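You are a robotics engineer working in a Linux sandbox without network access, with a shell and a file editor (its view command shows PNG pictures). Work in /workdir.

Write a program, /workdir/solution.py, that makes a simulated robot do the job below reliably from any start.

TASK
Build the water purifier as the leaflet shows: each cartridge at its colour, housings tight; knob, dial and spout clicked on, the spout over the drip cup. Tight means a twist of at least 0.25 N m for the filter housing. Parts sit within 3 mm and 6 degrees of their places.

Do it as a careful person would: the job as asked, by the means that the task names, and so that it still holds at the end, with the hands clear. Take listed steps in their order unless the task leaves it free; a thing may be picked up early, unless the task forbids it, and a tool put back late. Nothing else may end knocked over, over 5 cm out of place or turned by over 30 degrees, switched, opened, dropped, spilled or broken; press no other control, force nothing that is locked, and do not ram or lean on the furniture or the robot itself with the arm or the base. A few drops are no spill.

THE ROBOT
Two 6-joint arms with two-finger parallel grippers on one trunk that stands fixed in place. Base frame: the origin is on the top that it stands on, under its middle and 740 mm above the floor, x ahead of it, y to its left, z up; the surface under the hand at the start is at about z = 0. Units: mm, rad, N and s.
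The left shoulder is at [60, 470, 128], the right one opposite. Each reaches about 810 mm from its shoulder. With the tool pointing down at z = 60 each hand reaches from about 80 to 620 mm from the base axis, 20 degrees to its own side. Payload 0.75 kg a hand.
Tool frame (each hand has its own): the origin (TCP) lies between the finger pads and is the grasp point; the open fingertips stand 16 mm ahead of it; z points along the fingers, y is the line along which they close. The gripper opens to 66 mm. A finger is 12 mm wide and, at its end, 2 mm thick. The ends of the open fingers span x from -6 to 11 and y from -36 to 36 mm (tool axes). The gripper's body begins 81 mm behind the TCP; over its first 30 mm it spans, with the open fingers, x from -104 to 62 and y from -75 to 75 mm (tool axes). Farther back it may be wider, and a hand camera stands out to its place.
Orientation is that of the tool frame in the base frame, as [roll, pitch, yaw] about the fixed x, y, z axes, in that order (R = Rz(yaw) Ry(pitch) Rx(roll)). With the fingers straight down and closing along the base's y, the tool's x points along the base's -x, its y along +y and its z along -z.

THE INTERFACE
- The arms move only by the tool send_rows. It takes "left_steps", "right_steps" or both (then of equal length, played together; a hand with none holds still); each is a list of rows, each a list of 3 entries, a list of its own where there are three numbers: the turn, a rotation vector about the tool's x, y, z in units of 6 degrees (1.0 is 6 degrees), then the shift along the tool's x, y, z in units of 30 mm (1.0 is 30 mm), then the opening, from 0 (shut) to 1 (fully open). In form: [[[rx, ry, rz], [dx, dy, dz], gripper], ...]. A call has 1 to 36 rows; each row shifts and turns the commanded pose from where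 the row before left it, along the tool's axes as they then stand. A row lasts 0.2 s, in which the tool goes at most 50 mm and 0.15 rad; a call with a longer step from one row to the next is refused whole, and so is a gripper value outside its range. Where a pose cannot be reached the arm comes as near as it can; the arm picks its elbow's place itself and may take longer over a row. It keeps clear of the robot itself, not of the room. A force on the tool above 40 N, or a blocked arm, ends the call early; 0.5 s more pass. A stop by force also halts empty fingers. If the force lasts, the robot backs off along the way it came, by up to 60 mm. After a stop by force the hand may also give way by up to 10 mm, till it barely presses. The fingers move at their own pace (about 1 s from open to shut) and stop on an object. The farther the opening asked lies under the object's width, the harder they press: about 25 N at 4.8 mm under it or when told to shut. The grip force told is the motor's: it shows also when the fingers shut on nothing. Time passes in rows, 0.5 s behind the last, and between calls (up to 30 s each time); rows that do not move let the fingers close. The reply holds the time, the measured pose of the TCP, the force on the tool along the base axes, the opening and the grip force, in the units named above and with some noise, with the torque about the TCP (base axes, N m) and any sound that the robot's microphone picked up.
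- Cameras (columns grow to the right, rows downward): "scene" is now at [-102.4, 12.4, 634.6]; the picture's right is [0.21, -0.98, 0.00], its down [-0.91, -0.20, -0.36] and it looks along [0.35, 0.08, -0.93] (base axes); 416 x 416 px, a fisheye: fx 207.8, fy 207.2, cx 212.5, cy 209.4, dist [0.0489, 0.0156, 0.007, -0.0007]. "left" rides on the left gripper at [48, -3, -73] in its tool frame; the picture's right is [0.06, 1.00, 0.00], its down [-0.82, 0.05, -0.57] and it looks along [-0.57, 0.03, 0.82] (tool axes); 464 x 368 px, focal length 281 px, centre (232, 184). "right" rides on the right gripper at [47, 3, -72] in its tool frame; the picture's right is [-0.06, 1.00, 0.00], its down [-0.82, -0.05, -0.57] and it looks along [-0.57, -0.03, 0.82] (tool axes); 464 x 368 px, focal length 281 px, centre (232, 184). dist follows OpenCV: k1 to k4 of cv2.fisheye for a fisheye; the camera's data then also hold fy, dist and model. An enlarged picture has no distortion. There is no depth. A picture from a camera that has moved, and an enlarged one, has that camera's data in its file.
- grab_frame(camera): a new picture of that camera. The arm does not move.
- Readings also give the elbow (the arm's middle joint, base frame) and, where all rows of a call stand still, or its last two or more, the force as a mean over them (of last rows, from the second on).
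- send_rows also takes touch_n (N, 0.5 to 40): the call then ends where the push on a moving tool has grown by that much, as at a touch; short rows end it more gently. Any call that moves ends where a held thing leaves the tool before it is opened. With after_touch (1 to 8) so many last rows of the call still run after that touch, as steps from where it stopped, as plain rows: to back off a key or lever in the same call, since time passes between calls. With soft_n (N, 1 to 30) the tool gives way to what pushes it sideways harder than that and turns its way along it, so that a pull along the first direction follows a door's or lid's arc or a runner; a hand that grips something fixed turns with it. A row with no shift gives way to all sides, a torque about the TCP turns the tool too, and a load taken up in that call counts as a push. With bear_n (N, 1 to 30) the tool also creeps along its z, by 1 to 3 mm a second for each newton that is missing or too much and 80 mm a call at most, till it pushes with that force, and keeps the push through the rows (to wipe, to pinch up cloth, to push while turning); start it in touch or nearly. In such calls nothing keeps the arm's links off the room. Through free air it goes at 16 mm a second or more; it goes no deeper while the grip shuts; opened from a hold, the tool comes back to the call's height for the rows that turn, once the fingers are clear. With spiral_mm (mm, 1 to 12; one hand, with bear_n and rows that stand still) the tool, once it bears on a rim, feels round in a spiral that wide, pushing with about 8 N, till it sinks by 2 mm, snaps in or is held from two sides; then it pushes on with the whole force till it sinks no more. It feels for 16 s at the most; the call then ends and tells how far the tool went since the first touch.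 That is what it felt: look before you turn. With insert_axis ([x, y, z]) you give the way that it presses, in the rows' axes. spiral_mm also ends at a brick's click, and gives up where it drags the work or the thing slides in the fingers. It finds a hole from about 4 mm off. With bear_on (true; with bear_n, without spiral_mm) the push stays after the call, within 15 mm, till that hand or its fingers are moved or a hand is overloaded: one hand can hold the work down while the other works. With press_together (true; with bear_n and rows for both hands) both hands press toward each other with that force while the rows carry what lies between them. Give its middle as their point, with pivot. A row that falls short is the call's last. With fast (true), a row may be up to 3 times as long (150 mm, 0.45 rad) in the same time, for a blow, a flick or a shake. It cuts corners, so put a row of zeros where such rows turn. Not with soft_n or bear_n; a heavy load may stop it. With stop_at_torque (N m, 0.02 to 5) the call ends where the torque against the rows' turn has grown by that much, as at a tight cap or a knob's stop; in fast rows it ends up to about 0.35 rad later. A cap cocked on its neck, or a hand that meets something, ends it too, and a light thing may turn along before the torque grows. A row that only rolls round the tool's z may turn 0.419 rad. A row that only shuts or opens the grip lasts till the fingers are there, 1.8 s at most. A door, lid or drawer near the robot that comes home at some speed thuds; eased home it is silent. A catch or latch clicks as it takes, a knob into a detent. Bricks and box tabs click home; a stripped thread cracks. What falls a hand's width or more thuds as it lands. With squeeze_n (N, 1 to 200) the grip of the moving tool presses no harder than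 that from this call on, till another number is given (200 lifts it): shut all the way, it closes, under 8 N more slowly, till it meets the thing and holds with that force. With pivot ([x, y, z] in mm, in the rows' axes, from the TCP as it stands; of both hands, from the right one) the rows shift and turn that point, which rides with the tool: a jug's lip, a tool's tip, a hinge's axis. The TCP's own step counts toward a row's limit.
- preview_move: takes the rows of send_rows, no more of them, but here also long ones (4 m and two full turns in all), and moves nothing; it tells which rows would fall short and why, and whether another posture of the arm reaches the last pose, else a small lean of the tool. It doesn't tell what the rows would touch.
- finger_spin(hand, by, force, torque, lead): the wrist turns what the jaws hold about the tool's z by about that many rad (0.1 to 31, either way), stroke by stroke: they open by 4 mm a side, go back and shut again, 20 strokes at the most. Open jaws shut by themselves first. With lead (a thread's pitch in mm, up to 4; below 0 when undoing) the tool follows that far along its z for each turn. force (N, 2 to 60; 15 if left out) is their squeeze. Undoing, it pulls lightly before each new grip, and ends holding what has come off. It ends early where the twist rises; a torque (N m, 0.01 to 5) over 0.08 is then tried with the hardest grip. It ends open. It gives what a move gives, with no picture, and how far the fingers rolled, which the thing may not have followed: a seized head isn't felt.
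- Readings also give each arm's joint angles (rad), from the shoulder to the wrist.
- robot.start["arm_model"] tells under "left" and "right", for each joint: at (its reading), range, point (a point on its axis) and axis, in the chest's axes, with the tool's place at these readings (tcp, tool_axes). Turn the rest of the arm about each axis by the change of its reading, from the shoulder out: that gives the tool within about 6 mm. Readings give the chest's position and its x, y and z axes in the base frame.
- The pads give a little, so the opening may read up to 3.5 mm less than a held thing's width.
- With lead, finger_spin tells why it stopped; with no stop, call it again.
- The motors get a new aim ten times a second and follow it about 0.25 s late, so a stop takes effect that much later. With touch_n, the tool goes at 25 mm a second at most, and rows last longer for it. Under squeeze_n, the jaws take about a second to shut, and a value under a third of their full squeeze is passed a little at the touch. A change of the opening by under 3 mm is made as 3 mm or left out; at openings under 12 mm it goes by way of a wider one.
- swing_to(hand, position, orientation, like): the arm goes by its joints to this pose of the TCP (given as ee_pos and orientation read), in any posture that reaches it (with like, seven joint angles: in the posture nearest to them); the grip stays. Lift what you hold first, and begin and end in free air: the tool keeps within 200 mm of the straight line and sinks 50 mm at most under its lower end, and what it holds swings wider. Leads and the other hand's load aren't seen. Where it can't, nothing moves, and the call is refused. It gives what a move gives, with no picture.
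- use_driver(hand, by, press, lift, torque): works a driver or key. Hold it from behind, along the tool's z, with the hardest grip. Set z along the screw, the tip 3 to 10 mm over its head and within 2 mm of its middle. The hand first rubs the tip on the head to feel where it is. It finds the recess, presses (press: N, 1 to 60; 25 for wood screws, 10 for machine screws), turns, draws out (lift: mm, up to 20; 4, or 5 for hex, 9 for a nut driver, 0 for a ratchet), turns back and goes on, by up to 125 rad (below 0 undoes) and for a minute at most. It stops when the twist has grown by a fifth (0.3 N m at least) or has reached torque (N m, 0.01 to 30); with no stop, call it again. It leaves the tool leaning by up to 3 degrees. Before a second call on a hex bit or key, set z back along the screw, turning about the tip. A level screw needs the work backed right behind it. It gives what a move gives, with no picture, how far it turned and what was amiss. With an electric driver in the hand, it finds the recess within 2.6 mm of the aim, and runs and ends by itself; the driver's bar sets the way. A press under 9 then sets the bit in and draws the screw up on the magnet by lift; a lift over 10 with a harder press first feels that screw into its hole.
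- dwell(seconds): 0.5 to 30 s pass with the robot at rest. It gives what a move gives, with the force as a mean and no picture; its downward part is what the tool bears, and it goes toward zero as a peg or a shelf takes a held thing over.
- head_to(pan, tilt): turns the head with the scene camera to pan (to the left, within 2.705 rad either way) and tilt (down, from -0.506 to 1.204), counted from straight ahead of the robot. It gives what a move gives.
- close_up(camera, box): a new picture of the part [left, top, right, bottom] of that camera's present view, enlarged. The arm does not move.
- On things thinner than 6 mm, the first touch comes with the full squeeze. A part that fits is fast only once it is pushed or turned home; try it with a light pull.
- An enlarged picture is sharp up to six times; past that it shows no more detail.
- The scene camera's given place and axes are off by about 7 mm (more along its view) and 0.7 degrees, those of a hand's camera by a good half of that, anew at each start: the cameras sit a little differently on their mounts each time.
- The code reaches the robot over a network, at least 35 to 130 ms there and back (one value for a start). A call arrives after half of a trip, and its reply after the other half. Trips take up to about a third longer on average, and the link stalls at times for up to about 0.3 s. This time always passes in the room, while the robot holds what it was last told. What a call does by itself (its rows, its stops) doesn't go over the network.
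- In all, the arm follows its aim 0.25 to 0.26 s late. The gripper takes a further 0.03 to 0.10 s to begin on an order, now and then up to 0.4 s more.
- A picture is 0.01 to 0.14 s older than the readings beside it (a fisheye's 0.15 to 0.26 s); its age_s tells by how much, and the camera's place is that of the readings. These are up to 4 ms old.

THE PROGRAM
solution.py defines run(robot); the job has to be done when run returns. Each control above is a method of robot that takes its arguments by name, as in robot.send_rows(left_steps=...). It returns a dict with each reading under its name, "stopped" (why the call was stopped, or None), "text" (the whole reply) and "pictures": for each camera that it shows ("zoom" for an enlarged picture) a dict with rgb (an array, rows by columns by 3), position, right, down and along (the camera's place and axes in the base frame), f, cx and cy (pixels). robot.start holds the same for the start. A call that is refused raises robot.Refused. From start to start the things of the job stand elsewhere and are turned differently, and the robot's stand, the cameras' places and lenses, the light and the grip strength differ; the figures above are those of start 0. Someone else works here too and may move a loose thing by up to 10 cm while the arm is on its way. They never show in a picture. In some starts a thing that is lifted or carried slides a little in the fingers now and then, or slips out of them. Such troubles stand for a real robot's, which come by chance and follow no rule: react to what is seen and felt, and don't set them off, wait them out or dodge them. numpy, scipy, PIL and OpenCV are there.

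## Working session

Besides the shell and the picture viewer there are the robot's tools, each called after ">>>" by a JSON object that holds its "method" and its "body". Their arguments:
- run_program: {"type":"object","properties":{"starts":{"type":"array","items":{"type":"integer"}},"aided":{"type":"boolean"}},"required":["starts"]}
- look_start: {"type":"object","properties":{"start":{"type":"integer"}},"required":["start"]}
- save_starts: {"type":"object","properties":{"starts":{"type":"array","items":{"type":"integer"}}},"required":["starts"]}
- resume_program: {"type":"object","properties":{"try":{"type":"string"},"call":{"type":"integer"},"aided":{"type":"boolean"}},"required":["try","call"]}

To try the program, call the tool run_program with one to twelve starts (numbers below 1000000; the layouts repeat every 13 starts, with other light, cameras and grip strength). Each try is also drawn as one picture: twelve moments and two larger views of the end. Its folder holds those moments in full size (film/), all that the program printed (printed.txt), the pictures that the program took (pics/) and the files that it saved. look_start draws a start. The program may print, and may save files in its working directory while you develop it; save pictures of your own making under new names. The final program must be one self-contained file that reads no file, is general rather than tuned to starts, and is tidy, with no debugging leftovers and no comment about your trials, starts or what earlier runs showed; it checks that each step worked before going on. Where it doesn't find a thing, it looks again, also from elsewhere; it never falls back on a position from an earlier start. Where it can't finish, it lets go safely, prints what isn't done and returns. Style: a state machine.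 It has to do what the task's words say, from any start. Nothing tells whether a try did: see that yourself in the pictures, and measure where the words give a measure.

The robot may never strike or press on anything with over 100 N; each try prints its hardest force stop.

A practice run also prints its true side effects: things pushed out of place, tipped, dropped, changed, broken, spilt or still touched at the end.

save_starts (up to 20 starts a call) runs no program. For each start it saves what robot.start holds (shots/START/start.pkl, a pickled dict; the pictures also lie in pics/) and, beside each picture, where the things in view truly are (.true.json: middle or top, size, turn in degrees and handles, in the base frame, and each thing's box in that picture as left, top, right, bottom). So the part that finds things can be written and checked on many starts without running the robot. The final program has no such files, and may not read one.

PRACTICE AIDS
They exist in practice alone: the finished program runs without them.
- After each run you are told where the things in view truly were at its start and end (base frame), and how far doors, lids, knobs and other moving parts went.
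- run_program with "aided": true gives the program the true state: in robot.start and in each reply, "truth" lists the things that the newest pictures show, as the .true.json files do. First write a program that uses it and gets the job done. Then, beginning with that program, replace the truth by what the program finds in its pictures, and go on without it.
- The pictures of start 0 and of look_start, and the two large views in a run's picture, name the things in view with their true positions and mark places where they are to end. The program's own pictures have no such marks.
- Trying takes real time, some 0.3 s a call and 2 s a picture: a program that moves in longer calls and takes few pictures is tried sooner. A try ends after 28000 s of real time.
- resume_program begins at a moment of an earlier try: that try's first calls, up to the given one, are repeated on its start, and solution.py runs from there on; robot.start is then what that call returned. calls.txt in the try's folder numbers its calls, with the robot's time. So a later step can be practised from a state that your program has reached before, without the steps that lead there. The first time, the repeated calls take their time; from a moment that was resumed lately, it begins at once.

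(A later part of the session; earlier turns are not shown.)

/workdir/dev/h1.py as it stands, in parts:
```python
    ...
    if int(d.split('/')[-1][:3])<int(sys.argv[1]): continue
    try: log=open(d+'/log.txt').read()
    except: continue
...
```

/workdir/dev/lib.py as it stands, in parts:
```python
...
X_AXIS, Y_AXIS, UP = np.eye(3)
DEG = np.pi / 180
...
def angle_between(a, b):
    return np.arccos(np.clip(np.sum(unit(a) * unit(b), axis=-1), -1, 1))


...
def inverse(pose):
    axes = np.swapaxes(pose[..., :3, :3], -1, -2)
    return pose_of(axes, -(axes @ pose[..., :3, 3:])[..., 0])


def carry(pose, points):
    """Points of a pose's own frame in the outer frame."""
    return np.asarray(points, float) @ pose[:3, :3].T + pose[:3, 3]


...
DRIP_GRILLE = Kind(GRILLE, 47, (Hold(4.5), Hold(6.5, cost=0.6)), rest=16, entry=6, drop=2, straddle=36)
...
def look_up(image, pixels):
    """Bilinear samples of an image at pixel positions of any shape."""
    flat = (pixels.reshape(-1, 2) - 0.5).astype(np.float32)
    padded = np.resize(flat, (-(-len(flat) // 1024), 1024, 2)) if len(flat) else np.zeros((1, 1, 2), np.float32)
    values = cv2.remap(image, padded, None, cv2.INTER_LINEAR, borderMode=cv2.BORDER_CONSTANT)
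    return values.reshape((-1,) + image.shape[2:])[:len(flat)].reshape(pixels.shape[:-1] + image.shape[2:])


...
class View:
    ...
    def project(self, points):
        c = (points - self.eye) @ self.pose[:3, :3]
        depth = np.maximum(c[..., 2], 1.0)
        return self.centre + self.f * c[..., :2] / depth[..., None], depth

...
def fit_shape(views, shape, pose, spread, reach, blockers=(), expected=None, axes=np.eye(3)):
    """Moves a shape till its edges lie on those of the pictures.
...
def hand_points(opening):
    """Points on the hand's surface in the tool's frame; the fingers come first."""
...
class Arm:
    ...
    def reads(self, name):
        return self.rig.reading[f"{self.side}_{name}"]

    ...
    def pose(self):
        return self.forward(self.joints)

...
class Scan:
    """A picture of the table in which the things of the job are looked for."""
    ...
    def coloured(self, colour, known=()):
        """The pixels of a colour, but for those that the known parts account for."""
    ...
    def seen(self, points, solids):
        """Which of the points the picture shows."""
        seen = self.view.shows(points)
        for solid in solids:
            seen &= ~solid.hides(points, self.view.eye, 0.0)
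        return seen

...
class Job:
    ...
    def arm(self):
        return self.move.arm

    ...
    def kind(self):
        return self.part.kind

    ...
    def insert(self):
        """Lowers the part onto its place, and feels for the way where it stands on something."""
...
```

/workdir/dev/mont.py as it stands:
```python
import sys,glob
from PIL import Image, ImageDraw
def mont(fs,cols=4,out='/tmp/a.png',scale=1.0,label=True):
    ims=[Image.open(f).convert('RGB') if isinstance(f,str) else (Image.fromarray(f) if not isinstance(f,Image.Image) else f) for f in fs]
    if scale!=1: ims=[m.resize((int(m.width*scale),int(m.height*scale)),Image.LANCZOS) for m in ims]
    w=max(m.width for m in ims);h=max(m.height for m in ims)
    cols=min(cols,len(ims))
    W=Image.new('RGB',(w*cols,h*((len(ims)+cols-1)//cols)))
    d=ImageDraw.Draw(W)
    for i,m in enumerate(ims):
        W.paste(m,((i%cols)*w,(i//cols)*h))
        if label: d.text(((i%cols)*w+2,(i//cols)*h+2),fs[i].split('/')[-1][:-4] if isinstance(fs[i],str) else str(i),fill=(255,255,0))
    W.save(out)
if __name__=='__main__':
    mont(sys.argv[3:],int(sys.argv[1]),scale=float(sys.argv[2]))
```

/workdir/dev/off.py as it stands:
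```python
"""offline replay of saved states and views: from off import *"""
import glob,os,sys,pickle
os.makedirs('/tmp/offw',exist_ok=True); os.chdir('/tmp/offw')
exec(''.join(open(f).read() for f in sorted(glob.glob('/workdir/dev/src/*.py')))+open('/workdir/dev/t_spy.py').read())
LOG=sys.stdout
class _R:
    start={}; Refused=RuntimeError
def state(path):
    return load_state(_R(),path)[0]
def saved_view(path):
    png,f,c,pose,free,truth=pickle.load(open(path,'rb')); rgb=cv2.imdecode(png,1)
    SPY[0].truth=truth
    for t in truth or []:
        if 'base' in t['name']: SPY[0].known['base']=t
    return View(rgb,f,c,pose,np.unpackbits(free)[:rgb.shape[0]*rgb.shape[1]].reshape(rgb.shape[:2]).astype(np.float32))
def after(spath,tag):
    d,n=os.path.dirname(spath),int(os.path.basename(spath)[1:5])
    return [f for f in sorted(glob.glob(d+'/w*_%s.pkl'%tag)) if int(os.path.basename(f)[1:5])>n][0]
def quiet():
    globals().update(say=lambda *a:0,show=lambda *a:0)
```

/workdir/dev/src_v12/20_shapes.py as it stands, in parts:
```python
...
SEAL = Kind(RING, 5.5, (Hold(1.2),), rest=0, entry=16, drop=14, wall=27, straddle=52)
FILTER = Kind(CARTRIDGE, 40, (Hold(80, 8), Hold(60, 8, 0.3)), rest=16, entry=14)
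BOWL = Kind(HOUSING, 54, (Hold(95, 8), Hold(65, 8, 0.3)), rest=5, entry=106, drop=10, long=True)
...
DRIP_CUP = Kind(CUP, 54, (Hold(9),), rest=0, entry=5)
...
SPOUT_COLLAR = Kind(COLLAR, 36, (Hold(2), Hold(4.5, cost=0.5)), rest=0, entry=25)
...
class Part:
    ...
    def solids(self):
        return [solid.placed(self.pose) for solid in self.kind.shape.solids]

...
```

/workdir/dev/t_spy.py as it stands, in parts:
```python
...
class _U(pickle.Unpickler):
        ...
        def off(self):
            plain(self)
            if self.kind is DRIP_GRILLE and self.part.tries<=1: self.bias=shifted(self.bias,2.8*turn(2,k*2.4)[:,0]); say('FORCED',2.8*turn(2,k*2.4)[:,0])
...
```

View /tmp/a.png

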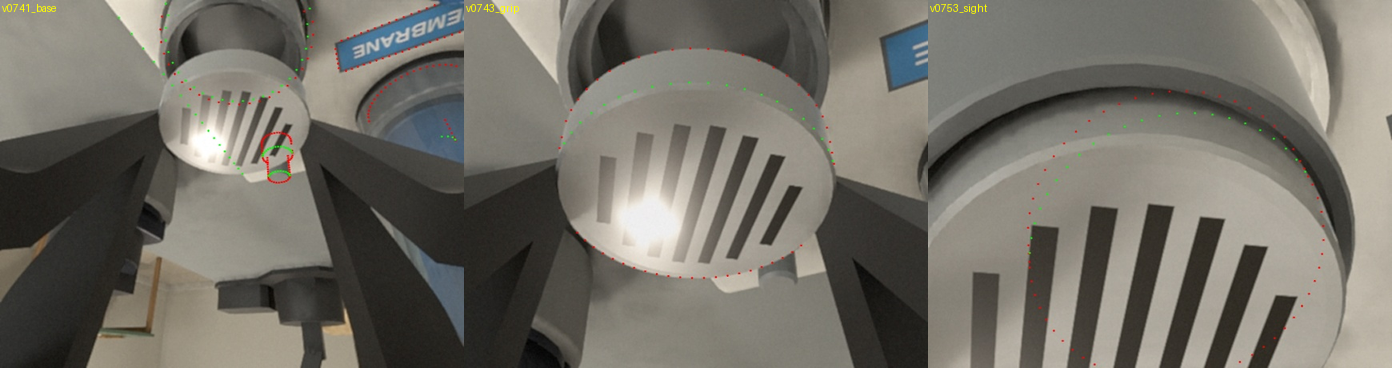

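```bash
cd /workdir/runs/057_start86; python3 ../../dev/mont.py 1 2 pics/757_left.png; grep -n "^75[0-5] " calls.txt | cut -c1-200; python3 - <<'E'
import sys; sys.path.insert(0,'/workdir/dev')
import off,glob
for f in sorted(glob.glob('s07[45]*')):
    job=off.state(f)
    job=job[0] if isinstance(job,tuple) else job
    a=job.rig.arms[0]
    print(f,a.opening,a.reads('finger_force'),a.jaw*66,a.pose[:3,3])
E
```

```text
750:750 1266.8 s send_rows
751:751 1269.2 s send_rows
752:752 1269.3 s grab_frame
753:753 1269.5 s close_up
754:754 1270.8 s send_rows
755:755 1271.6 s swing_to
```

View /tmp/a.png

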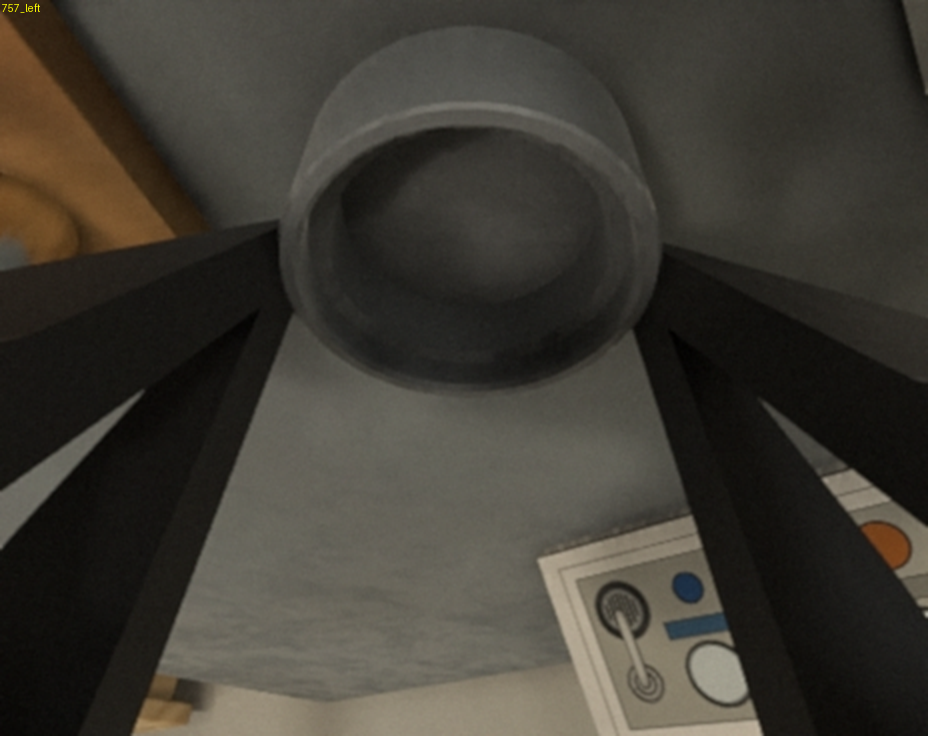

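```bash
cd /workdir/dev; cat off.py | head -40; ls ../runs/057_start86/s07[45]*
```

```text
"""offline replay of saved states and views: from off import *"""
import glob,os,sys,pickle
os.makedirs('/tmp/offw',exist_ok=True); os.chdir('/tmp/offw')
exec(''.join(open(f).read() for f in sorted(glob.glob('/workdir/dev/src/*.py')))+open('/workdir/dev/t_spy.py').read())
LOG=sys.stdout
class _R:
    start={}; Refused=RuntimeError
def state(path):
    return load_state(_R(),path)[0]
def saved_view(path):
    png,f,c,pose,free,truth=pickle.load(open(path,'rb')); rgb=cv2.imdecode(png,1)
    SPY[0].truth=truth
    for t in truth or []:
        if 'base' in t['name']: SPY[0].known['base']=t
    return View(rgb,f,c,pose,np.unpackbits(free)[:rgb.shape[0]*rgb.shape[1]].reshape(rgb.shape[:2]).astype(np.float32))
def after(spath,tag):
    d,n=os.path.dirname(spath),int(os.path.basename(spath)[1:5])
    return [f for f in sorted(glob.glob(d+'/w*_%s.pkl'%tag)) if int(os.path.basename(f)[1:5])>n][0]
def quiet():
    globals().update(say=lambda *a:0,show=lambda *a:0)
../runs/057_start86/s0740_align.pkl
../runs/057_start86/s0743_insert.pkl
../runs/057_start86/s0751_inspect.pkl
../runs/057_start86/s0753_retreat.pkl
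../runs/057_start86/s0756_survey.pkl
```

```bash
cd /workdir/dev; cat > q1.py <<'E'
from off import *
for f in sorted(glob.glob('/workdir/runs/057_start86/s07[45]*')):
    job=state(f); a=job.rig.arms[0]
    print(os.path.basename(f),a.opening,a.reads('finger_force'),round(a.jaw*66,1),a.pose[:3,3],a.reads('contact_force'))
# openings after grille release in all recent runs
for d in sorted(glob.glob('/workdir/runs/0[45]*_start*')):
    for f in sorted(glob.glob(d+'/s*_inspect.pkl')):
        try: job=state(f)
        except Exception as e: continue
        if job.kind is DRIP_GRILLE and job.move.final and not job.move.tamps:
            a=job.arm
            print(d[-14:],os.path.basename(f),a.opening,a.reads('finger_force'),round(a.jaw*66,1),'lean %.0f'%(angle_between(a.pose[:3,2],-UP)/DEG))
E
timeout 550 python3 q1.py 2>&1 | tail -90
```

```text
s0740_align.pkl 44.8 32.7 0.0 [140.9   79.13  89.36] [-1.7, 2.0, -1.2]
s0743_insert.pkl 44.8 32.7 0.0 [141.55  78.77  89.35] [-1.7, 2.0, -1.2]
s0751_inspect.pkl 56.8 0.0 57.0 [152.99  99.76 120.14] [-0.7, 1.0, -1.5]
s0753_retreat.pkl 56.8 0.0 57.0 [153.84  99.15 120.43] [-0.7, 1.0, -1.5]
s0756_survey.pkl 56.8 0.1 57.0 [163.61 122.94 173.61] [-1.6, 3.0, -2.3]
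ns/043_start52 s0948_inspect.pkl 56.8 0.0 57.0 lean 0
ns/043_start54 s0720_inspect.pkl 57.2 0.1 57.0 lean 24
ns/043_start55 s1004_inspect.pkl 57.0 0.0 57.0 lean 1
ns/043_start62 s0701_inspect.pkl 56.8 0.0 57.0 lean 7
ns/046_start64 s0824_inspect.pkl 57.0 0.0 57.0 lean 1
ns/046_start65 s0771_inspect.pkl 57.0 0.1 57.0 lean 16
ns/046_start67 s0748_inspect.pkl 57.0 0.1 57.0 lean 24
ns/046_start68 s0795_inspect.pkl 56.8 0.1 57.0 lean 1
ns/046_start69 s0773_inspect.pkl 57.0 0.1 57.0 lean 41
ns/046_start70 s0811_inspect.pkl 56.9 0.1 57.0 lean 41
ns/046_start71 s0956_inspect.pkl 57.0 0.0 57.0 lean 9
ns/046_start72 s0859_inspect.pkl 57.0 0.1 57.0 lean 25
ns/046_start73 s0832_inspect.pkl 56.7 0.1 57.0 lean 24
/047_start3000 s0349_inspect.pkl 56.9 0.1 57.0 lean 10
/047_start3001 s0232_inspect.pkl 57.0 0.1 57.0 lean 23
/047_start3001 s0325_inspect.pkl 57.0 0.0 57.0 lean 15
/047_start3003 s0379_inspect.pkl 57.0 0.0 57.0 lean 9
/047_start3003 s0404_inspect.pkl 57.0 0.0 57.0 lean 0
/047_start3003 s0438_inspect.pkl 57.0 0.1 57.0 lean 15
/047_start3004 s0273_inspect.pkl 57.0 0.1 57.0 lean 0
/047_start3004 s0344_inspect.pkl 61.8 0.0 61.8 lean 0
/047_start3005 s0247_inspect.pkl 57.0 0.1 57.0 lean 24
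/047_start3005 s0272_inspect.pkl 57.0 0.1 57.0 lean 0
/047_start3006 s0290_inspect.pkl 57.2 0.0 57.0 lean 1
/047_start3006 s0378_inspect.pkl 63.7 0.2 64.0 lean 9
/047_start3006 s0474_inspect.pkl 66.0 0.0 66.0 lean 17
/047_start3006 s0511_inspect.pkl 66.0 0.0 66.0 lean 9
/047_start3006 s0626_inspect.pkl 65.8 0.0 66.0 lean 9
/047_start3008 s0225_inspect.pkl 56.7 0.1 57.0 lean 37
/047_start3010 s0328_inspect.pkl 57.1 0.1 57.0 lean 31
/047_start3010 s0471_inspect.pkl 57.4 0.1 57.0 lean 29
/047_start3012 s0274_inspect.pkl 57.0 0.0 57.0 lean 16
/048_start3001 s0232_inspect.pkl 57.0 0.1 57.0 lean 23
/049_start3006 s0290_inspect.pkl 57.2 0.0 57.0 lean 1
/050_start4002 s0348_inspect.pkl 57.1 0.0 57.0 lean 31
/050_start4003 s0387_inspect.pkl 57.0 0.1 57.0 lean 1
/050_start4007 s0448_inspect.pkl 56.8 0.1 57.0 lean 30
/052_start4009 s0554_inspect.pkl 57.0 0.1 57.0 lean 47
/052_start4011 s0507_inspect.pkl 56.8 0.1 57.0 lean 42
/052_start5003 s0823_inspect.pkl 57.1 0.0 57.0 lean 25
/052_start6501 s0328_inspect.pkl 57.0 0.0 57.0 lean 39
/052_start6504 s0348_inspect.pkl 57.0 0.1 57.0 lean 37
/052_start6509 s0320_inspect.pkl 56.9 0.0 57.0 lean 16
ns/053_start74 s0735_inspect.pkl 57.1 0.0 57.0 lean 17
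ns/053_start75 s0836_inspect.pkl 57.0 0.0 57.0 lean 10
ns/053_start76 s0844_inspect.pkl 57.0 0.1 57.0 lean 24
ns/053_start77 s0803_inspect.pkl 56.9 0.0 57.0 lean 1
ns/053_start78 s0811_inspect.pkl 56.9 0.1 57.0 lean 16
ns/053_start79 s0973_inspect.pkl 56.9 0.0 57.0 lean 1
ns/053_start80 s0781_inspect.pkl 56.9 0.1 57.0 lean 24
ns/053_start80 s0825_inspect.pkl 57.3 0.0 57.0 lean 19
ns/053_start81 s0749_inspect.pkl 57.4 0.0 57.0 lean 4
ns/053_start82 s0985_inspect.pkl 57.1 0.0 57.0 lean 37
ns/057_start84 s0870_inspect.pkl 57.0 0.0 57.0 lean 25
ns/057_start85 s0883_inspect.pkl 56.9 0.1 57.0 lean 24
ns/057_start86 s0751_inspect.pkl 56.8 0.0 57.0 lean 24
ns/057_start86 s0858_inspect.pkl 57.0 0.2 57.0 lean 39
ns/057_start87 s0725_inspect.pkl 57.0 0.1 57.0 lean 16
ns/057_start88 s1072_inspect.pkl 56.9 0.1 57.0 lean 8
ns/057_start90 s0840_inspect.pkl 56.9 0.2 57.0 lean 0
ns/057_start91 s0824_inspect.pkl 57.0 0.1 57.0 lean 16
ns/057_start91 s0851_inspect.pkl 57.0 0.0 57.0 lean 0
ns/057_start91 s0899_inspect.pkl 57.0 0.1 57.0 lean 21
ns/057_start92 s0840_inspect.pkl 56.9 0.1 57.0 lean 1
ns/057_start92 s0923_inspect.pkl 65.9 0.1 66.0 lean 0
```

```bash
cd /workdir/runs/057_start86; ls pics | grep -E "^8[3-6][0-9].*png" | tr '\n' ' '; ls film | tr '\n' ' '
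```

```text
831_left.png 832_zoom.png 837_zoom.png 838_zoom.png 839_zoom.png 840_zoom.png 841_zoom.png 842_zoom.png 843_zoom.png 844_zoom.png 846_left.png 847_zoom.png 850_left.png 851_zoom.png 858_left.png 859_zoom.png 863_left.png 864_zoom.png 867_left.png 868_zoom.png 00_0s.png 01_53s.png 02_114s.png 03_161s.png 04_259s.png 05_403s.png 06_622s.png 07_815s.png 08_1005s.png 09_1175s.png 10_1476s.png 11_1727s.png 
```

```bash
cd /workdir/runs/057_start86; python3 ../../dev/mont.py 2 1.6 pics/863_left.png pics/867_left.png
```

```text
(no output)
```

View /tmp/a.png

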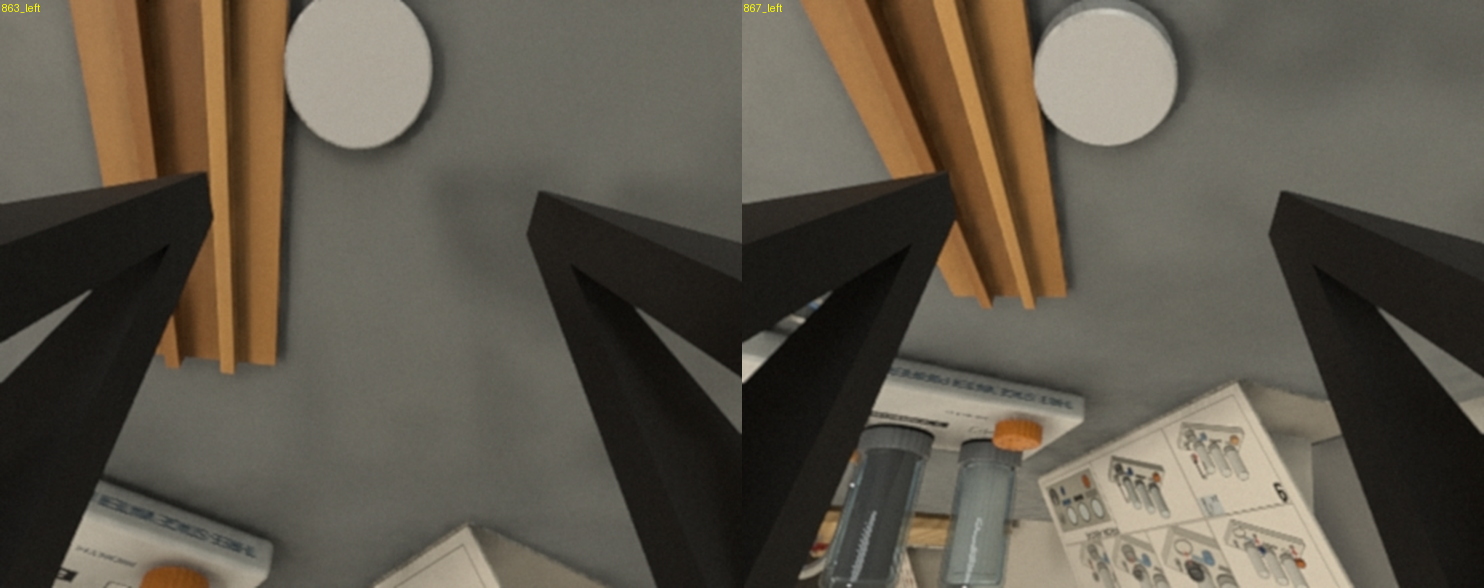

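```bash
cd /workdir/runs/057_start86; ls pics | grep -E "^8[0-3][0-9].*_left.png" | tr '\n' ' '; python3 ../../dev/mont.py 2 1.6 $(ls pics/8[0-3]*_left.png | tail -2)
```

```text
800_left.png 810_left.png 826_left.png 831_left.png 
```

View /tmp/a.png

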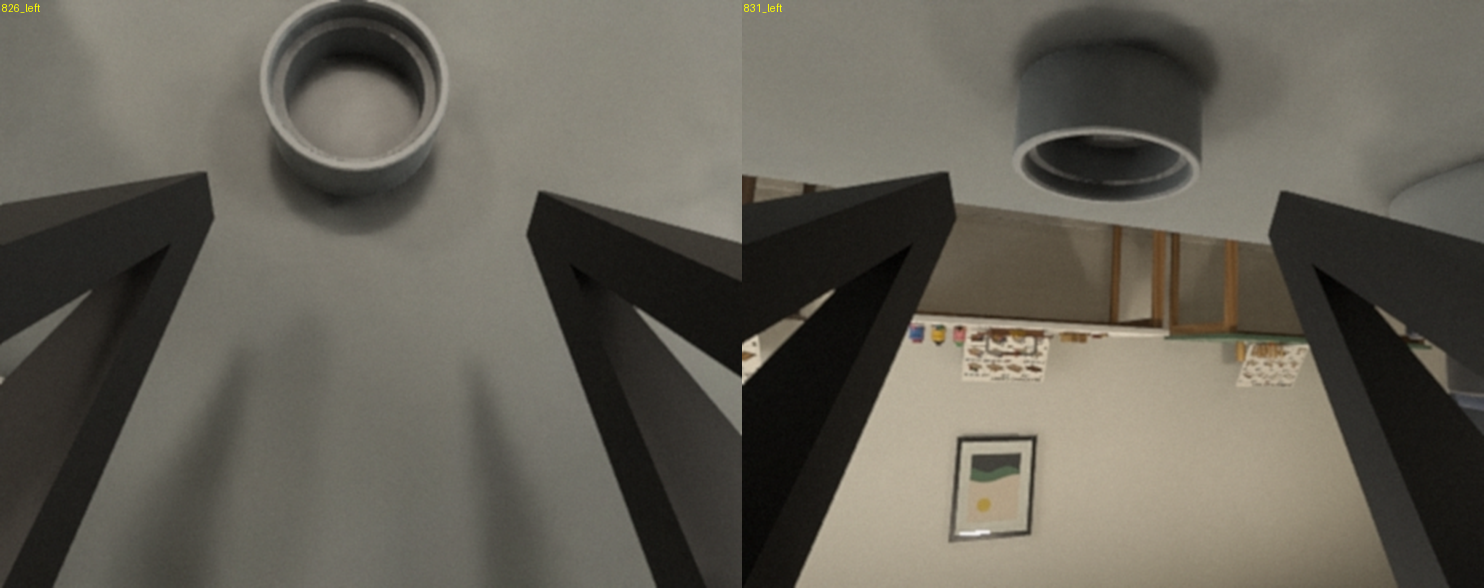

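```bash
cd /workdir/runs/057_start86; python3 ../../dev/mont.py 2 1.6 pics/800_left.png pics/810_left.png
```

```text
(no output)
```

View /tmp/a.png

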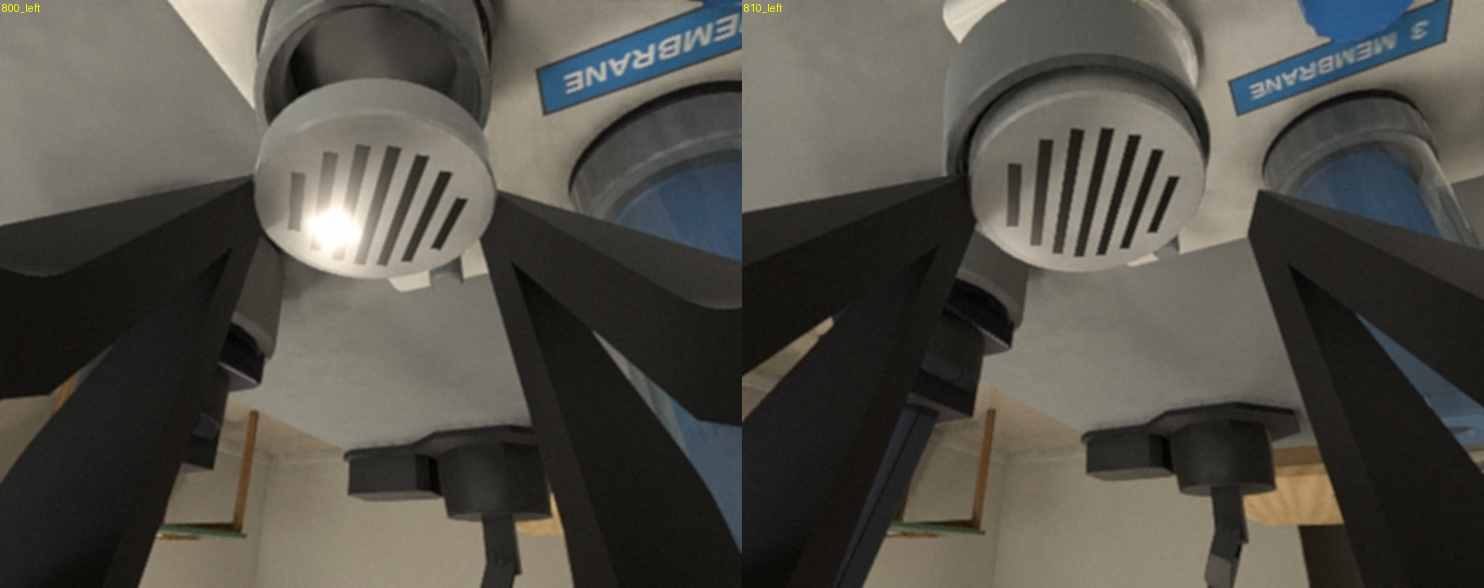

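```bash
cd /workdir/dev; cat > q2.py <<'E'
from off import *
import re
for d in sorted(glob.glob('/workdir/runs/0[45]*_start*')):
    L=open(d+'/log.txt').read().split('\n') if os.path.exists(d+'/log.txt') else []
    for f in sorted(glob.glob(d+'/s*_insert.pkl')):
        n=int(os.path.basename(f)[1:5])
        try: job=state(f)
        except Exception as e: continue
        if job.kind is DRIP_GRILLE and not 3000<=int(d.split('start')[-1])<4000:
            i=[k for k,l in enumerate(L) if l.startswith('-- %d insert'%n)]
            if not i: continue
            seg=L[i[0]:i[0]+14]
            downs=[re.sub(r'\s+',' ',l[10:]) for l in seg if l.startswith('down to')]
            st=[l.split()[2] for l in seg if l.startswith('--')]
            tr=[l for l in seg if l.startswith('TRUTH')]
            tips=carry(inverse(job.grip),hand_points(47)[:6])
            print(d[-12:],'lean %2.0f'%(angle_between(job.arm.pose[:3,2],-UP)/DEG),'tip %.1f'%tips[:,2].min(),downs[-1][:50] if downs else '',len(downs),st[3:4],tr[0][18:62] if tr else '')
E
timeout 550 python3 q2.py 2>&1 | tail -60
```

```text
/043_start52 lean 16 tip 6.6  0 ['survey'] 
/043_start54 lean 23 tip 3.8  [1.17 1.81 1.85] [0.3, -0.5, 5.5] 8 [] 
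/043_start55 lean  0 tip 3.0  [-0.29 -1.17 2.83] [-5.9, 5.6, -0.5] 9 [] 
/043_start55 lean  5 tip 1.2  [ 2.21 -1.54 4.74] [1.9, -2.2, 3.2] 8 [] 
/043_start55 lean  8 tip 0.6  [ 1.01 -2.38 5.28] [2.7, -3.1, 4.4] 8 [] 
/043_start55 lean  1 tip 5.0  [ 0.17 -0.02 0.75] [-0.1, -0.4, 0.2] 4 ['choose'] [122. -36.] z[42.0, 51.0] tilt 0 yaw -109 ba
/043_start62 lean  8 tip 4.4  [ 0.05 -0.6 1.19] [0.4, 0.0, 1.1] 4 ['choose'] [122. -38.] z[42.0, 51.0] tilt 0 yaw 127 bas
/046_start64 lean  0 tip 3.8 [-0.55 0.07 3. ] [-5.1, 6.0, -1.4] 2 ['choose'] [123. -33.] z[42.0, 51.0] tilt 0 yaw -47 bas
/046_start65 lean 16 tip 3.4 [ 0.17 -0.15 1.93] [0.5, -0.9, 0.1] 1 ['choose'] [125. -35.] z[42.0, 51.0] tilt 0 yaw -329 ba
/046_start66 lean 10 tip 7.7  0 ['survey'] 
/046_start67 lean 23 tip 3.6 [0.68 1.25 2.28] [-0.6, -0.1, 0.8] 2 ['choose'] [122. -37.] z[42.0, 51.0] tilt 0 yaw 28 base
/046_start68 lean  1 tip 3.9 [ 0.57 -0.56 1.73] [1.8, -1.6, 0.1] 2 ['choose'] [124. -36.] z[42.0, 51.0] tilt 0 yaw -55 bas
/046_start69 lean 38 tip 6.4 [-0.47 0.2 0.98] [-0.6, -1.4, -1.0] 1 ['choose'] [122. -38.] z[42.0, 51.0] tilt 0 yaw 50 base
/046_start70 lean 37 tip 6.8 [-0.15 -2. -0.22] [2.4, -6.7, 0.5] 1 ['choose'] [121. -37.] z[42.0, 51.0] tilt 0 yaw 252 bas
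/046_start71 lean 23 tip 1.2 [1.27 2.04 4.61] [-2.0, -1.8, 4.2] 8 [] 
/046_start71 lean  8 tip 4.1 [-0.66 1.07 1.57] [0.9, 0.8, 0.3] 1 ['choose'] [125. -34.] z[42.0, 51.0] tilt 0 yaw 211 bas
/046_start72 lean 24 tip 3.5 [-0.96 -0.34 1.89] [0.1, 1.6, 0.7] 1 ['choose'] [123. -36.] z[42.0, 51.0] tilt 0 yaw 292 bas
/046_start73 lean 24 tip 5.5 [-0.93 -0.67 -0.1 ] [-0.9, 1.2, 2.2] 2 ['choose'] [122. -33.] z[42.0, 51.0] tilt 0 yaw 327 bas
50_start4002 lean 31 tip 5.1 [0.36 0.08 1.65] [0.4, -0.4, 0.9] 1 ['choose'] [123. -35.] z[42.0, 51.0] tilt 0 yaw 137 bas
50_start4003 lean  1 tip 3.1 [ 1.25 -0.87 2.02] [-1.3, 1.1, 0.5] 2 ['choose'] [121. -35.] z[42.0, 51.0] tilt 0 yaw -40 bas
50_start4007 lean 30 tip 5.6 [ 1.07 -0.22 1.82] [-4.4, 3.6, -0.7] 2 ['choose'] [123. -36.] z[42.0, 51.0] tilt 0 yaw -15 bas
52_start4009 lean 48 tip 2.0 [ 0.79 -0.54 3.89] [0.9, -4.4, -0.3] 2 ['choose'] [123. -37.] z[42.0, 51.0] tilt 0 yaw -31 bas
52_start4011 lean 42 tip 3.3 [ 0.26 -0.64 3.25] [-0.3, 1.4, 2.6] 2 ['choose'] [123. -34.] z[42.0, 51.0] tilt 0 yaw 144 bas
52_start5003 lean 24 tip 4.1 [ 0.54 -0.09 1.33] [3.2, -9.6, 0.6] 2 ['choose'] [122. -37.] z[42.0, 51.0] tilt 0 yaw 113 bas
52_start6501 lean 40 tip 2.2 [ 0.05 -1.39 2.91] [-1.7, 3.0, 1.6] 2 ['tamp'] [121. -36.] z[40.0, 57.0] tilt 7 yaw 42 base
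52_start6504 lean 37 tip 4.4 [ 0.49 -0.86 4. ] [2.9, -8.3, 1.6] 2 ['choose'] [121. -35.] z[42.0, 51.0] tilt 0 yaw 211 bas
52_start6509 lean 16 tip 0.9 [0.47 1.73 3.48] [1.5, 0.4, 1.9] 2 ['tamp'] [122. -33.] z[38.0, 60.0] tilt 15 yaw -142 b
/053_start74 lean 17 tip 1.5 [-0.23 0.06 3.72] [-2.7, -2.3, 1.3] 2 ['choose'] [121. -35.] z[42.0, 51.0] tilt 0 yaw -137 ba
/053_start75 lean  9 tip 3.4 [ 0.02 -0.1 1.95] [-4.4, 4.8, -2.0] 2 ['choose'] [122. -36.] z[42.0, 51.0] tilt 0 yaw 130 bas
/053_start76 lean 24 tip 3.7 [1.02 0.23 1.07] [-1.7, 3.1, -0.2] 2 ['choose'] [123. -37.] z[42.0, 51.0] tilt 0 yaw 111 bas
/053_start77 lean  1 tip 4.4 [0.37 0.19 0.72] [1.3, -0.6, 2.0] 1 ['choose'] [122. -35.] z[42.0, 51.0] tilt 0 yaw -53 bas
/053_start78 lean 16 tip 3.1 [-0.27 -0.64 2.09] [0.9, -1.3, 3.5] 2 ['choose'] [124. -36.] z[42.0, 51.0] tilt 0 yaw -325 ba
/053_start79 lean  0 tip 4.0 [-0.58 0.98 0.8 ] [-1.3, 3.4, -1.2] 1 ['choose'] [123. -35.] z[42.0, 51.0] tilt 0 yaw -225 ba
/053_start80 lean 23 tip 2.6 [0.42 0.59 4.29] [-1.7, -3.5, 1.7] 2 ['retreat'] [125. -38.] z[41.0, 58.0] tilt 7 yaw 24 base
/053_start80 lean 19 tip 6.9 [-1.23 0.62 2.96] [-0.8, -1.2, 1.4] 2 ['choose'] [122. -37.] z[42.0, 51.0] tilt 0 yaw 86 base
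/053_start81 lean  0 tip 3.0 [ 0.11 -0.3 4.89] [-3.6, 5.4, -1.0] 2 ['choose'] [122. -37.] z[42.0, 51.0] tilt 0 yaw -54 bas
/053_start82 lean 37 tip 4.4 [-1.09 0.09 1.18] [-3.0, 9.5, -1.7] 2 ['tamp'] [122. -36.] z[42.0, 51.0] tilt 0 yaw 54 base
/057_start84 lean 23 tip 3.6 [0.82 0.04 1.95] [1.9, 1.2, 1.4] 2 ['choose'] [123. -36.] z[42.0, 51.0] tilt 0 yaw 65 base
/057_start85 lean 23 tip 3.7 [-0.12 -0.22 1.47] [-0.7, 0.9, -0.3] 1 ['choose'] [124. -36.] z[42.0, 51.0] tilt 0 yaw 270 bas
/057_start86 lean 24 tip 2.3 [ 0.15 -0.64 2.43] [0.4, -0.2, 2.2] 2 ['retreat'] [114. -60.] z[92.0, 110.0] tilt 8 yaw 322 ba
/057_start86 lean 39 tip 2.7 [ 0.81 -0.37 -1.04] [-0.5, 0.8, -2.1] 1 ['tamp'] [120. -35.] z[26.0, 35.0] tilt 0 yaw 162 bas
/057_start87 lean 15 tip 0.4 [-0.2 2.29 4.4 ] [-2.1, -0.7, 1.4] 2 ['tamp'] [123. -36.] z[39.0, 59.0] tilt 10 yaw -141 b
/057_start88 lean  8 tip 3.7 [ 1.91 -0.61 3.04] [1.2, -0.9, 2.0] 2 ['choose'] [124. -35.] z[42.0, 51.0] tilt 0 yaw -163 ba
/057_start90 lean  0 tip 4.3 [-0.32 0.08 1.17] [2.7, -1.4, -1.4] 2 ['choose'] [122. -35.] z[42.0, 51.0] tilt 0 yaw -51 bas
/057_start91 lean 16 tip 3.5 [ 0.85 -2.16 4.54] [1.0, -0.3, 3.1] 2 ['retreat'] [120. -34.] z[35.0, 62.0] tilt 18 yaw -324 b
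/057_start91 lean 19 tip 5.2 [ 0.36 -0.35 1.92] [-0.4, 2.5, 3.7] 2 ['choose'] [122. -36.] z[42.0, 51.0] tilt 0 yaw -224 ba
/057_start92 lean  0 tip 4.1 [0.11 1.09 0.98] [0.8, -2.0, -1.5] 2 ['tamp'] [123. -35.] z[42.0, 51.0] tilt 0 yaw -219 ba
```

```bash
cd /workdir/dev; sed -n 283,384p src/20_shapes.py; cat > q3.py <<'E'
from off import *
quiet()
import collections
R=collections.defaultdict(list)
for d in sorted(glob.glob('/workdir/runs/05[37]_start*')):
    fs=sorted(glob.glob(d+'/s*_survey.pkl'))
    for f in fs[5::3]:
        try: job=state(f); view=saved_view(after(f,'bench'))
        except Exception as e: continue
        scan=Scan(view,job.bench); b=job.bench
        for p in b.parts:
            if not p.home or p.kind not in (FILTER,DRIP_CUP,DRIP_GRILLE,SPOUT_COLLAR,SEAL): continue
            cover=[o for o in b.parts if o.home and o.kind is BOWL and np.linalg.norm((o.seat-p.seat)[:2,3])<5]
            if cover: continue
            others=b.solids(*[o for o in b.parts if np.linalg.norm((o.seat-p.seat)[:2,3])<5 and (o is p or o.kind.shape.height<p.kind.shape.height)])
            fit=fit_shape([view],p.kind.shape,p.pose,[0.004,0.004,0.08,2,2,0.5],3,others)
            R[p.name].append((round(fit.found,2),round(fit.outline,2),round(fit.visible,2),d[-7:],os.path.basename(f)[1:5]))
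for k,v in R.items():
    v.sort(); print(k,len(v),'median',v[len(v)//2][:3],'lowest',v[:6])
E
timeout 550 python3 q3.py 2>&1 | tail -60
```

```text
BASE = PurifierBase()


# ------------------------------------------------------------------- parts

@dataclass(frozen=True)
class Hold:
    """A way to take a part."""
    height: float      # over its foot, where the pads meet its axis
    past: float = 0.0  # how far the fingertips reach beyond that point
    cost: float = 0.0
    sides: int = 1     # from how many sides, evenly spread
    out: float = 0.0   # how far that point lies off the axis, which makes for a poor push


@dataclass(frozen=True, eq=False)
class Kind:
    """A kind of part: how it is held and how it goes on."""
    shape: object
    width: float  # between the fingers
    holds: tuple
    rest: float   # height of its foot over the deck when it is home
    entry: float  # how far above that it first meets what it goes on
    drop: float = 0.0  # how far over its rest it is let go
    wall: float = 0.0  # radius at which it is taken by its wall
    straddle: float = 0.0  # the opening with which the fingertips come to push it home
    clicks: bool = False
    long: bool = False  # whether the hand that holds it sees too little of it


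SEAL = Kind(RING, 5.5, (Hold(1.2),), rest=0, entry=16, drop=14, wall=27, straddle=52)
FILTER = Kind(CARTRIDGE, 40, (Hold(80, 8), Hold(60, 8, 0.3)), rest=16, entry=14)
BOWL = Kind(HOUSING, 54, (Hold(95, 8), Hold(65, 8, 0.3)), rest=5, entry=106, drop=10, long=True)
MONTH_DIAL = Kind(DIAL, 39.5, (Hold(3),), rest=3, entry=9, straddle=20, clicks=True)
FLOW_KNOB = Kind(KNOB, 29.5, (Hold(6),), rest=3, entry=9, straddle=13, clicks=True)
DRIP_CUP = Kind(CUP, 54, (Hold(9),), rest=0, entry=5)
DRIP_GRILLE = Kind(GRILLE, 47, (Hold(4.5), Hold(6.5, cost=0.6)), rest=16, entry=6, drop=2, straddle=36)
SPOUT_COLLAR = Kind(COLLAR, 36, (Hold(2), Hold(4.5, cost=0.5)), rest=0, entry=25)
SWAN_NECK = Kind(SPOUT, 10, (Hold(88, 13, 0, 2), Hold(52, 11, 0.4, 24), Hold(52, 5, 0.8, 24),
                             Hold(120, 13, 0.2, 2, out=38)), rest=10.3, entry=15, clicks=True, long=True)

# Colours, as the ranges of lightness and of blueness against the table.
WHITE = (0.33, 2.0), (-0.25, 0.12)
PALE = (0.1, 2.0), (-0.2, 0.1)
GREY = (-0.9, -0.1), (-0.08, 0.12)
BLACK = (-4.0, -0.55), (-0.8, 0.25)
BLUE = (-0.8, 0.5), (0.6, 3.0)
CLEAR = (-0.45, 0.25), (0.05, 0.45)
ORANGE = (-0.8, 0.5), (-4.0, -1.25)
WOOD = (-0.9, 0.3), (-1.25, -0.45)
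CHROME = (-1.5, 2.0), (-0.45, -0.025)
# Wider ranges for a part that has fallen: it may lie in the shade, show a dull side or mirror the base.
DULL = (-0.9, 2.0), (-0.25, 0.12)
WIDER = {WHITE: DULL, PALE: DULL, GREY: DULL, CHROME: ((-1.5, 2.0), (-0.45, 0.1))}


@dataclass(eq=False)
class Part:
    name: str
    kind: Kind
    colour: tuple
    seat: np.ndarray         # where it belongs, in the frame of the purifier's base
    pose: np.ndarray = None  # where it is, if that is known
    home: bool = False       # whether it is on its seat
    done: bool = False       # whether it is also fast there
    losses: tuple = ()       # the poses from which it has gone missing since it was last lifted
    leads: tuple = ()        # the poses at which it has been made out since it went missing
    rivals: tuple = ()       # other poses that would explain the picture in which it has been made out
    fallen: bool = False     # whether it has ever gone missing
    tried: tuple = ()        # the tool's poses at the grasps that have failed since it was last lifted
    turned: float = 0.0      # how far it has been screwed on
    tries: int = 0

    @property
    def solids(self):
        return [solid.placed(self.pose) for solid in self.kind.shape.solids]

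    def is_like(self, other):
        return (self.kind, self.colour) == (other.kind, other.colour)

    def lose(self, pose):
        self.losses, self.pose, self.home, self.fallen = (*self.losses, pose), None, False, True

    def swap(self, twin):
        """Lets a part just like this one take its role."""
        for name in ("pose", "losses", "leads", "rivals", "fallen", "tried"):
            vars(self)[name], vars(twin)[name] = getattr(twin, name), getattr(self, name)


def leaflet_steps():
    """The parts in the leaflet's order."""
    steps = [(f"sealing ring {i + 1}", SEAL, BLACK, at) for i, at in enumerate(BASE.heads)]
    steps += [(f"{name} cartridge", FILTER, colour, at)
              for name, colour, at in zip(("sediment", "carbon", "membrane"), (WHITE, BLACK, BLUE), BASE.heads)]
    steps += [(f"filter housing {i + 1}", BOWL, CLEAR, BASE.heads[i]) for i in (1, 0, 2)]
    steps += [("month dial", MONTH_DIAL, ORANGE, BASE.dial_post), ("flow knob", FLOW_KNOB, BLUE, BASE.knob_post),
              ("drip cup", DRIP_CUP, GREY, BASE.seat), ("drip grille", DRIP_GRILLE, PALE, BASE.seat),
              ("spout collar", SPOUT_COLLAR, CHROME, BASE.stub), ("spout", SWAN_NECK, CHROME, BASE.stub)]
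    return [Part(name, kind, colour, pose_of(turn(2, -92 * DEG), at + UP * kind.rest))
            for name, kind, colour, at in steps]


sealing ring 1 31 median (np.float64(1.0), np.float64(1.0), np.float64(0.14)) lowest [(np.float64(0.66), np.float64(0.66), np.float64(0.35), 'start88', '0606'), (np.float64(0.84), np.float64(0.84), np.float64(0.22), 'start82', '0347'), (np.float64(0.9), np.float64(0.9), np.float64(0.23), 'start82', '0442'), (np.float64(0.99), np.float64(0.99), np.float64(0.22), 'start80', '0392'), (np.float64(0.99), np.float64(0.99), np.float64(0.22), 'start82', '0626'), (np.float64(1.0), np.float64(1.0), np.float64(0.07), 'start78', '0225')]
sealing ring 2 23 median (np.float64(1.0), np.float64(1.0), np.float64(0.14)) lowest [(np.float64(1.0), np.float64(1.0), np.float64(0.1), 'start88', '0241'), (np.float64(1.0), np.float64(1.0), np.float64(0.11), 'start75', '0246'), (np.float64(1.0), np.float64(1.0), np.float64(0.13), 'start83', '0231'), (np.float64(1.0), np.float64(1.0), np.float64(0.14), 'start74', '0229'), (np.float64(1.0), np.float64(1.0), np.float64(0.14), 'start76', '0293'), (np.float64(1.0), np.float64(1.0), np.float64(0.14), 'start77', '0243')]
sealing ring 3 51 median (np.float64(1.0), np.float64(1.0), np.float64(0.14)) lowest [(0.0, 0.0, 0.0, 'start74', '0426'), (0.0, 0.0, 0.0, 'start81', '0459'), (0.0, 0.0, 0.0, 'start83', '0644'), (0.0, 0.0, 0.0, 'start87', '0433'), (np.float64(0.34), np.float64(0.34), np.float64(0.15), 'start83', '0696'), (np.float64(0.41), np.float64(0.41), np.float64(0.13), 'start83', '1042')]
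sediment cartridge 26 median (np.float64(0.94), np.float64(0.95), np.float64(0.86)) lowest [(np.float64(0.84), np.float64(0.82), np.float64(0.93), 'start76', '0293'), (np.float64(0.84), np.float64(0.83), np.float64(0.93), 'start90', '0340'), (np.float64(0.86), np.float64(0.85), np.float64(0.94), 'start76', '0453'), (np.float64(0.87), np.float64(0.86), np.float64(1.0), 'start88', '0606'), (np.float64(0.88), np.float64(0.89), np.float64(0.93), 'start77', '0346'), (np.float64(0.89), np.float64(0.89), np.float64(0.92), 'start83', '0347')]
carbon cartridge 14 median (np.float64(0.89), np.float64(0.9), np.float64(1.0)) lowest [(np.float64(0.78), np.float64(0.78), np.float64(1.0), 'start92', '0360'), (np.float64(0.84), np.float64(0.86), np.float64(0.92), 'start81', '0226'), (np.float64(0.85), np.float64(0.87), np.float64(0.88), 'start87', '0234'), (np.float64(0.86), np.float64(0.86), np.float64(1.0), 'start78', '0225'), (np.float64(0.86), np.float64(0.87), np.float64(0.88), 'start74', '0229'), (np.float64(0.87), np.float64(0.87), np.float64(1.0), 'start91', '0207')]
membrane cartridge 33 median (np.float64(0.85), np.float64(0.84), np.float64(1.0)) lowest [(0.0, 0.0, 0.0, 'start83', '0644'), (np.float64(0.8), np.float64(0.78), np.float64(1.0), 'start79', '0345'), (np.float64(0.81), np.float64(0.79), np.float64(1.0), 'start78', '0422'), (np.float64(0.81), np.float64(0.8), np.float64(1.0), 'start79', '0557'), (np.float64(0.81), np.float64(0.8), np.float64(1.0), 'start92', '0360'), (np.float64(0.81), np.float64(0.82), np.float64(0.93), 'start83', '0696')]
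drip cup 36 median (np.float64(0.69), np.float64(0.73), np.float64(0.81)) lowest [(np.float64(0.54), np.float64(0.5), np.float64(0.81), 'start86', '0756'), (np.float64(0.54), np.float64(0.56), np.float64(0.81), 'start86', '0879'), (np.float64(0.56), np.float64(0.6), np.float64(0.81), 'start82', '1556'), (np.float64(0.56), np.float64(0.6), np.float64(0.81), 'start82', '1892'), (np.float64(0.57), np.float64(0.61), np.float64(0.81), 'start82', '1418'), (np.float64(0.57), np.float64(0.61), np.float64(0.81), 'start82', '1487')]
drip grille 26 median (np.float64(1.0), np.float64(1.0), np.float64(0.61)) lowest [(np.float64(0.74), np.float64(0.71), np.float64(0.62), 'start82', '1487'), (np.float64(0.74), np.float64(0.71), np.float64(0.62), 'start82', '1556'), (np.float64(0.74), np.float64(0.71), np.float64(0.62), 'start82', '1694'), (np.float64(0.74), np.float64(0.71), np.float64(0.62), 'start82', '1763'), (np.float64(0.74), np.float64(0.71), np.float64(0.62), 'start82', '1823'), (np.float64(0.74), np.float64(0.71), np.float64(0.62), 'start82', '1961')]
spout collar 22 median (np.float64(0.55), np.float64(0.59), np.float64(0.54)) lowest [(0.0, 0.0, 0.0, 'start81', '0787'), (np.float64(0.34), np.float64(0.38), np.float64(0.5), 'start82', '1763'), (np.float64(0.34), np.float64(0.39), np.float64(0.5), 'start82', '1823'), (np.float64(0.35), np.float64(0.4), np.float64(0.5), 'start82', '1556'), (np.float64(0.35), np.float64(0.4), np.float64(0.5), 'start82', '1694'), (np.float64(0.35), np.float64(0.4), np.float64(0.5), 'start82', '1892')]
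```

```bash
cd /workdir/dev; cat > q3.py <<'E'
from off import *
quiet()
import collections
R=collections.defaultdict(list)
for d in sorted(glob.glob('/workdir/runs/05[37]_start*')+glob.glob('/workdir/runs/046_start*')):
    fs=sorted(glob.glob(d+'/s*_survey.pkl'))
    for k,f in enumerate(fs):
        try: job=state(f)
        except Exception as e: continue
        b=job.bench
        if not(b.parts[11].home and not b.parts[12].home or k%3==0 and b.parts[3].home and not b.parts[8].home): continue
        try: view=saved_view(after(f,'bench'))
        except Exception: continue
        scan=Scan(view,job.bench)
        for p in b.parts:
            if not p.home or p.kind not in (FILTER,DRIP_CUP): continue
            cover=[o for o in b.parts if o.home and o.kind in(BOWL,DRIP_GRILLE) and np.linalg.norm((o.seat-p.seat)[:2,3])<5]
            if cover: continue
            others=b.solids(p)
            samples=carry(p.pose,p.kind.shape.samples); seen=scan.seen(samples,others)
            share=look_up(scan.coloured(p.colour),view.project(samples[seen])[0]).mean() if seen.any() else -1
            R[p.name].append((round(float(share),2),round(float(seen.mean()),2),d[-7:],os.path.basename(f)[1:5]))
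for k,v in R.items():
    v.sort(); print(k,len(v),'median',v[len(v)//2][:3],'lowest',v[:12])
E
timeout 570 python3 q3.py 2>&1 | tail -60
```

```text
sediment cartridge 42 median (0.94, 1.0, 'start81') lowest [(-1.0, 0.0, 'start79', '0471'), (-1.0, 0.0, 'start88', '0728'), (0.71, 0.88, 'start73', '0269'), (0.73, 0.88, 'start86', '0259'), (0.78, 1.0, 'start87', '0267'), (0.8, 1.0, 'start76', '0468'), (0.82, 0.94, 'start85', '0276'), (0.82, 0.97, 'start91', '0239'), (0.84, 1.0, 'start82', '0479'), (0.85, 0.94, 'start72', '0270'), (0.86, 0.97, 'start65', '0260'), (0.88, 1.0, 'start71', '0405')]
membrane cartridge 49 median (0.96, 1.0, 'start72') lowest [(-1.0, 0.0, 'start79', '0677'), (0.34, 1.0, 'start83', '0659'), (0.34, 1.0, 'start83', '0921'), (0.35, 1.0, 'start83', '0761'), (0.35, 1.0, 'start83', '1005'), (0.35, 1.0, 'start83', '1056'), (0.36, 1.0, 'start83', '0820'), (0.37, 1.0, 'start83', '0862'), (0.38, 1.0, 'start83', '0710'), (0.38, 1.0, 'start83', '0963'), (0.8, 1.0, 'start66', '0425'), (0.81, 1.0, 'start79', '0471')]
drip cup 54 median (0.62, 0.82, 'start71') lowest [(0.0, 0.32, 'start86', '0879'), (0.0, 0.82, 'start86', '0756'), (0.0, 0.82, 'start86', '0776'), (0.0, 0.82, 'start86', '0828'), (0.11, 0.26, 'start80', '0786'), (0.25, 0.82, 'start91', '0838'), (0.33, 0.29, 'start91', '0856'), (0.37, 0.26, 'start91', '0829'), (0.38, 0.79, 'start66', '0856'), (0.39, 0.79, 'start66', '0954'), (0.4, 0.79, 'start66', '0877'), (0.41, 0.79, 'start66', '0751')]
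carbon cartridge 21 median (0.97, 1.0, 'start71') lowest [(0.83, 1.0, 'start66', '0238'), (0.83, 1.0, 'start79', '0238'), (0.94, 1.0, 'start80', '0283'), (0.94, 1.0, 'start82', '0479'), (0.95, 1.0, 'start85', '0276'), (0.96, 1.0, 'start84', '0321'), (0.97, 0.97, 'start74', '0270'), (0.97, 0.97, 'start87', '0267'), (0.97, 1.0, 'start65', '0260'), (0.97, 1.0, 'start67', '0295'), (0.97, 1.0, 'start71', '0405'), (0.98, 1.0, 'start76', '0327')]
```

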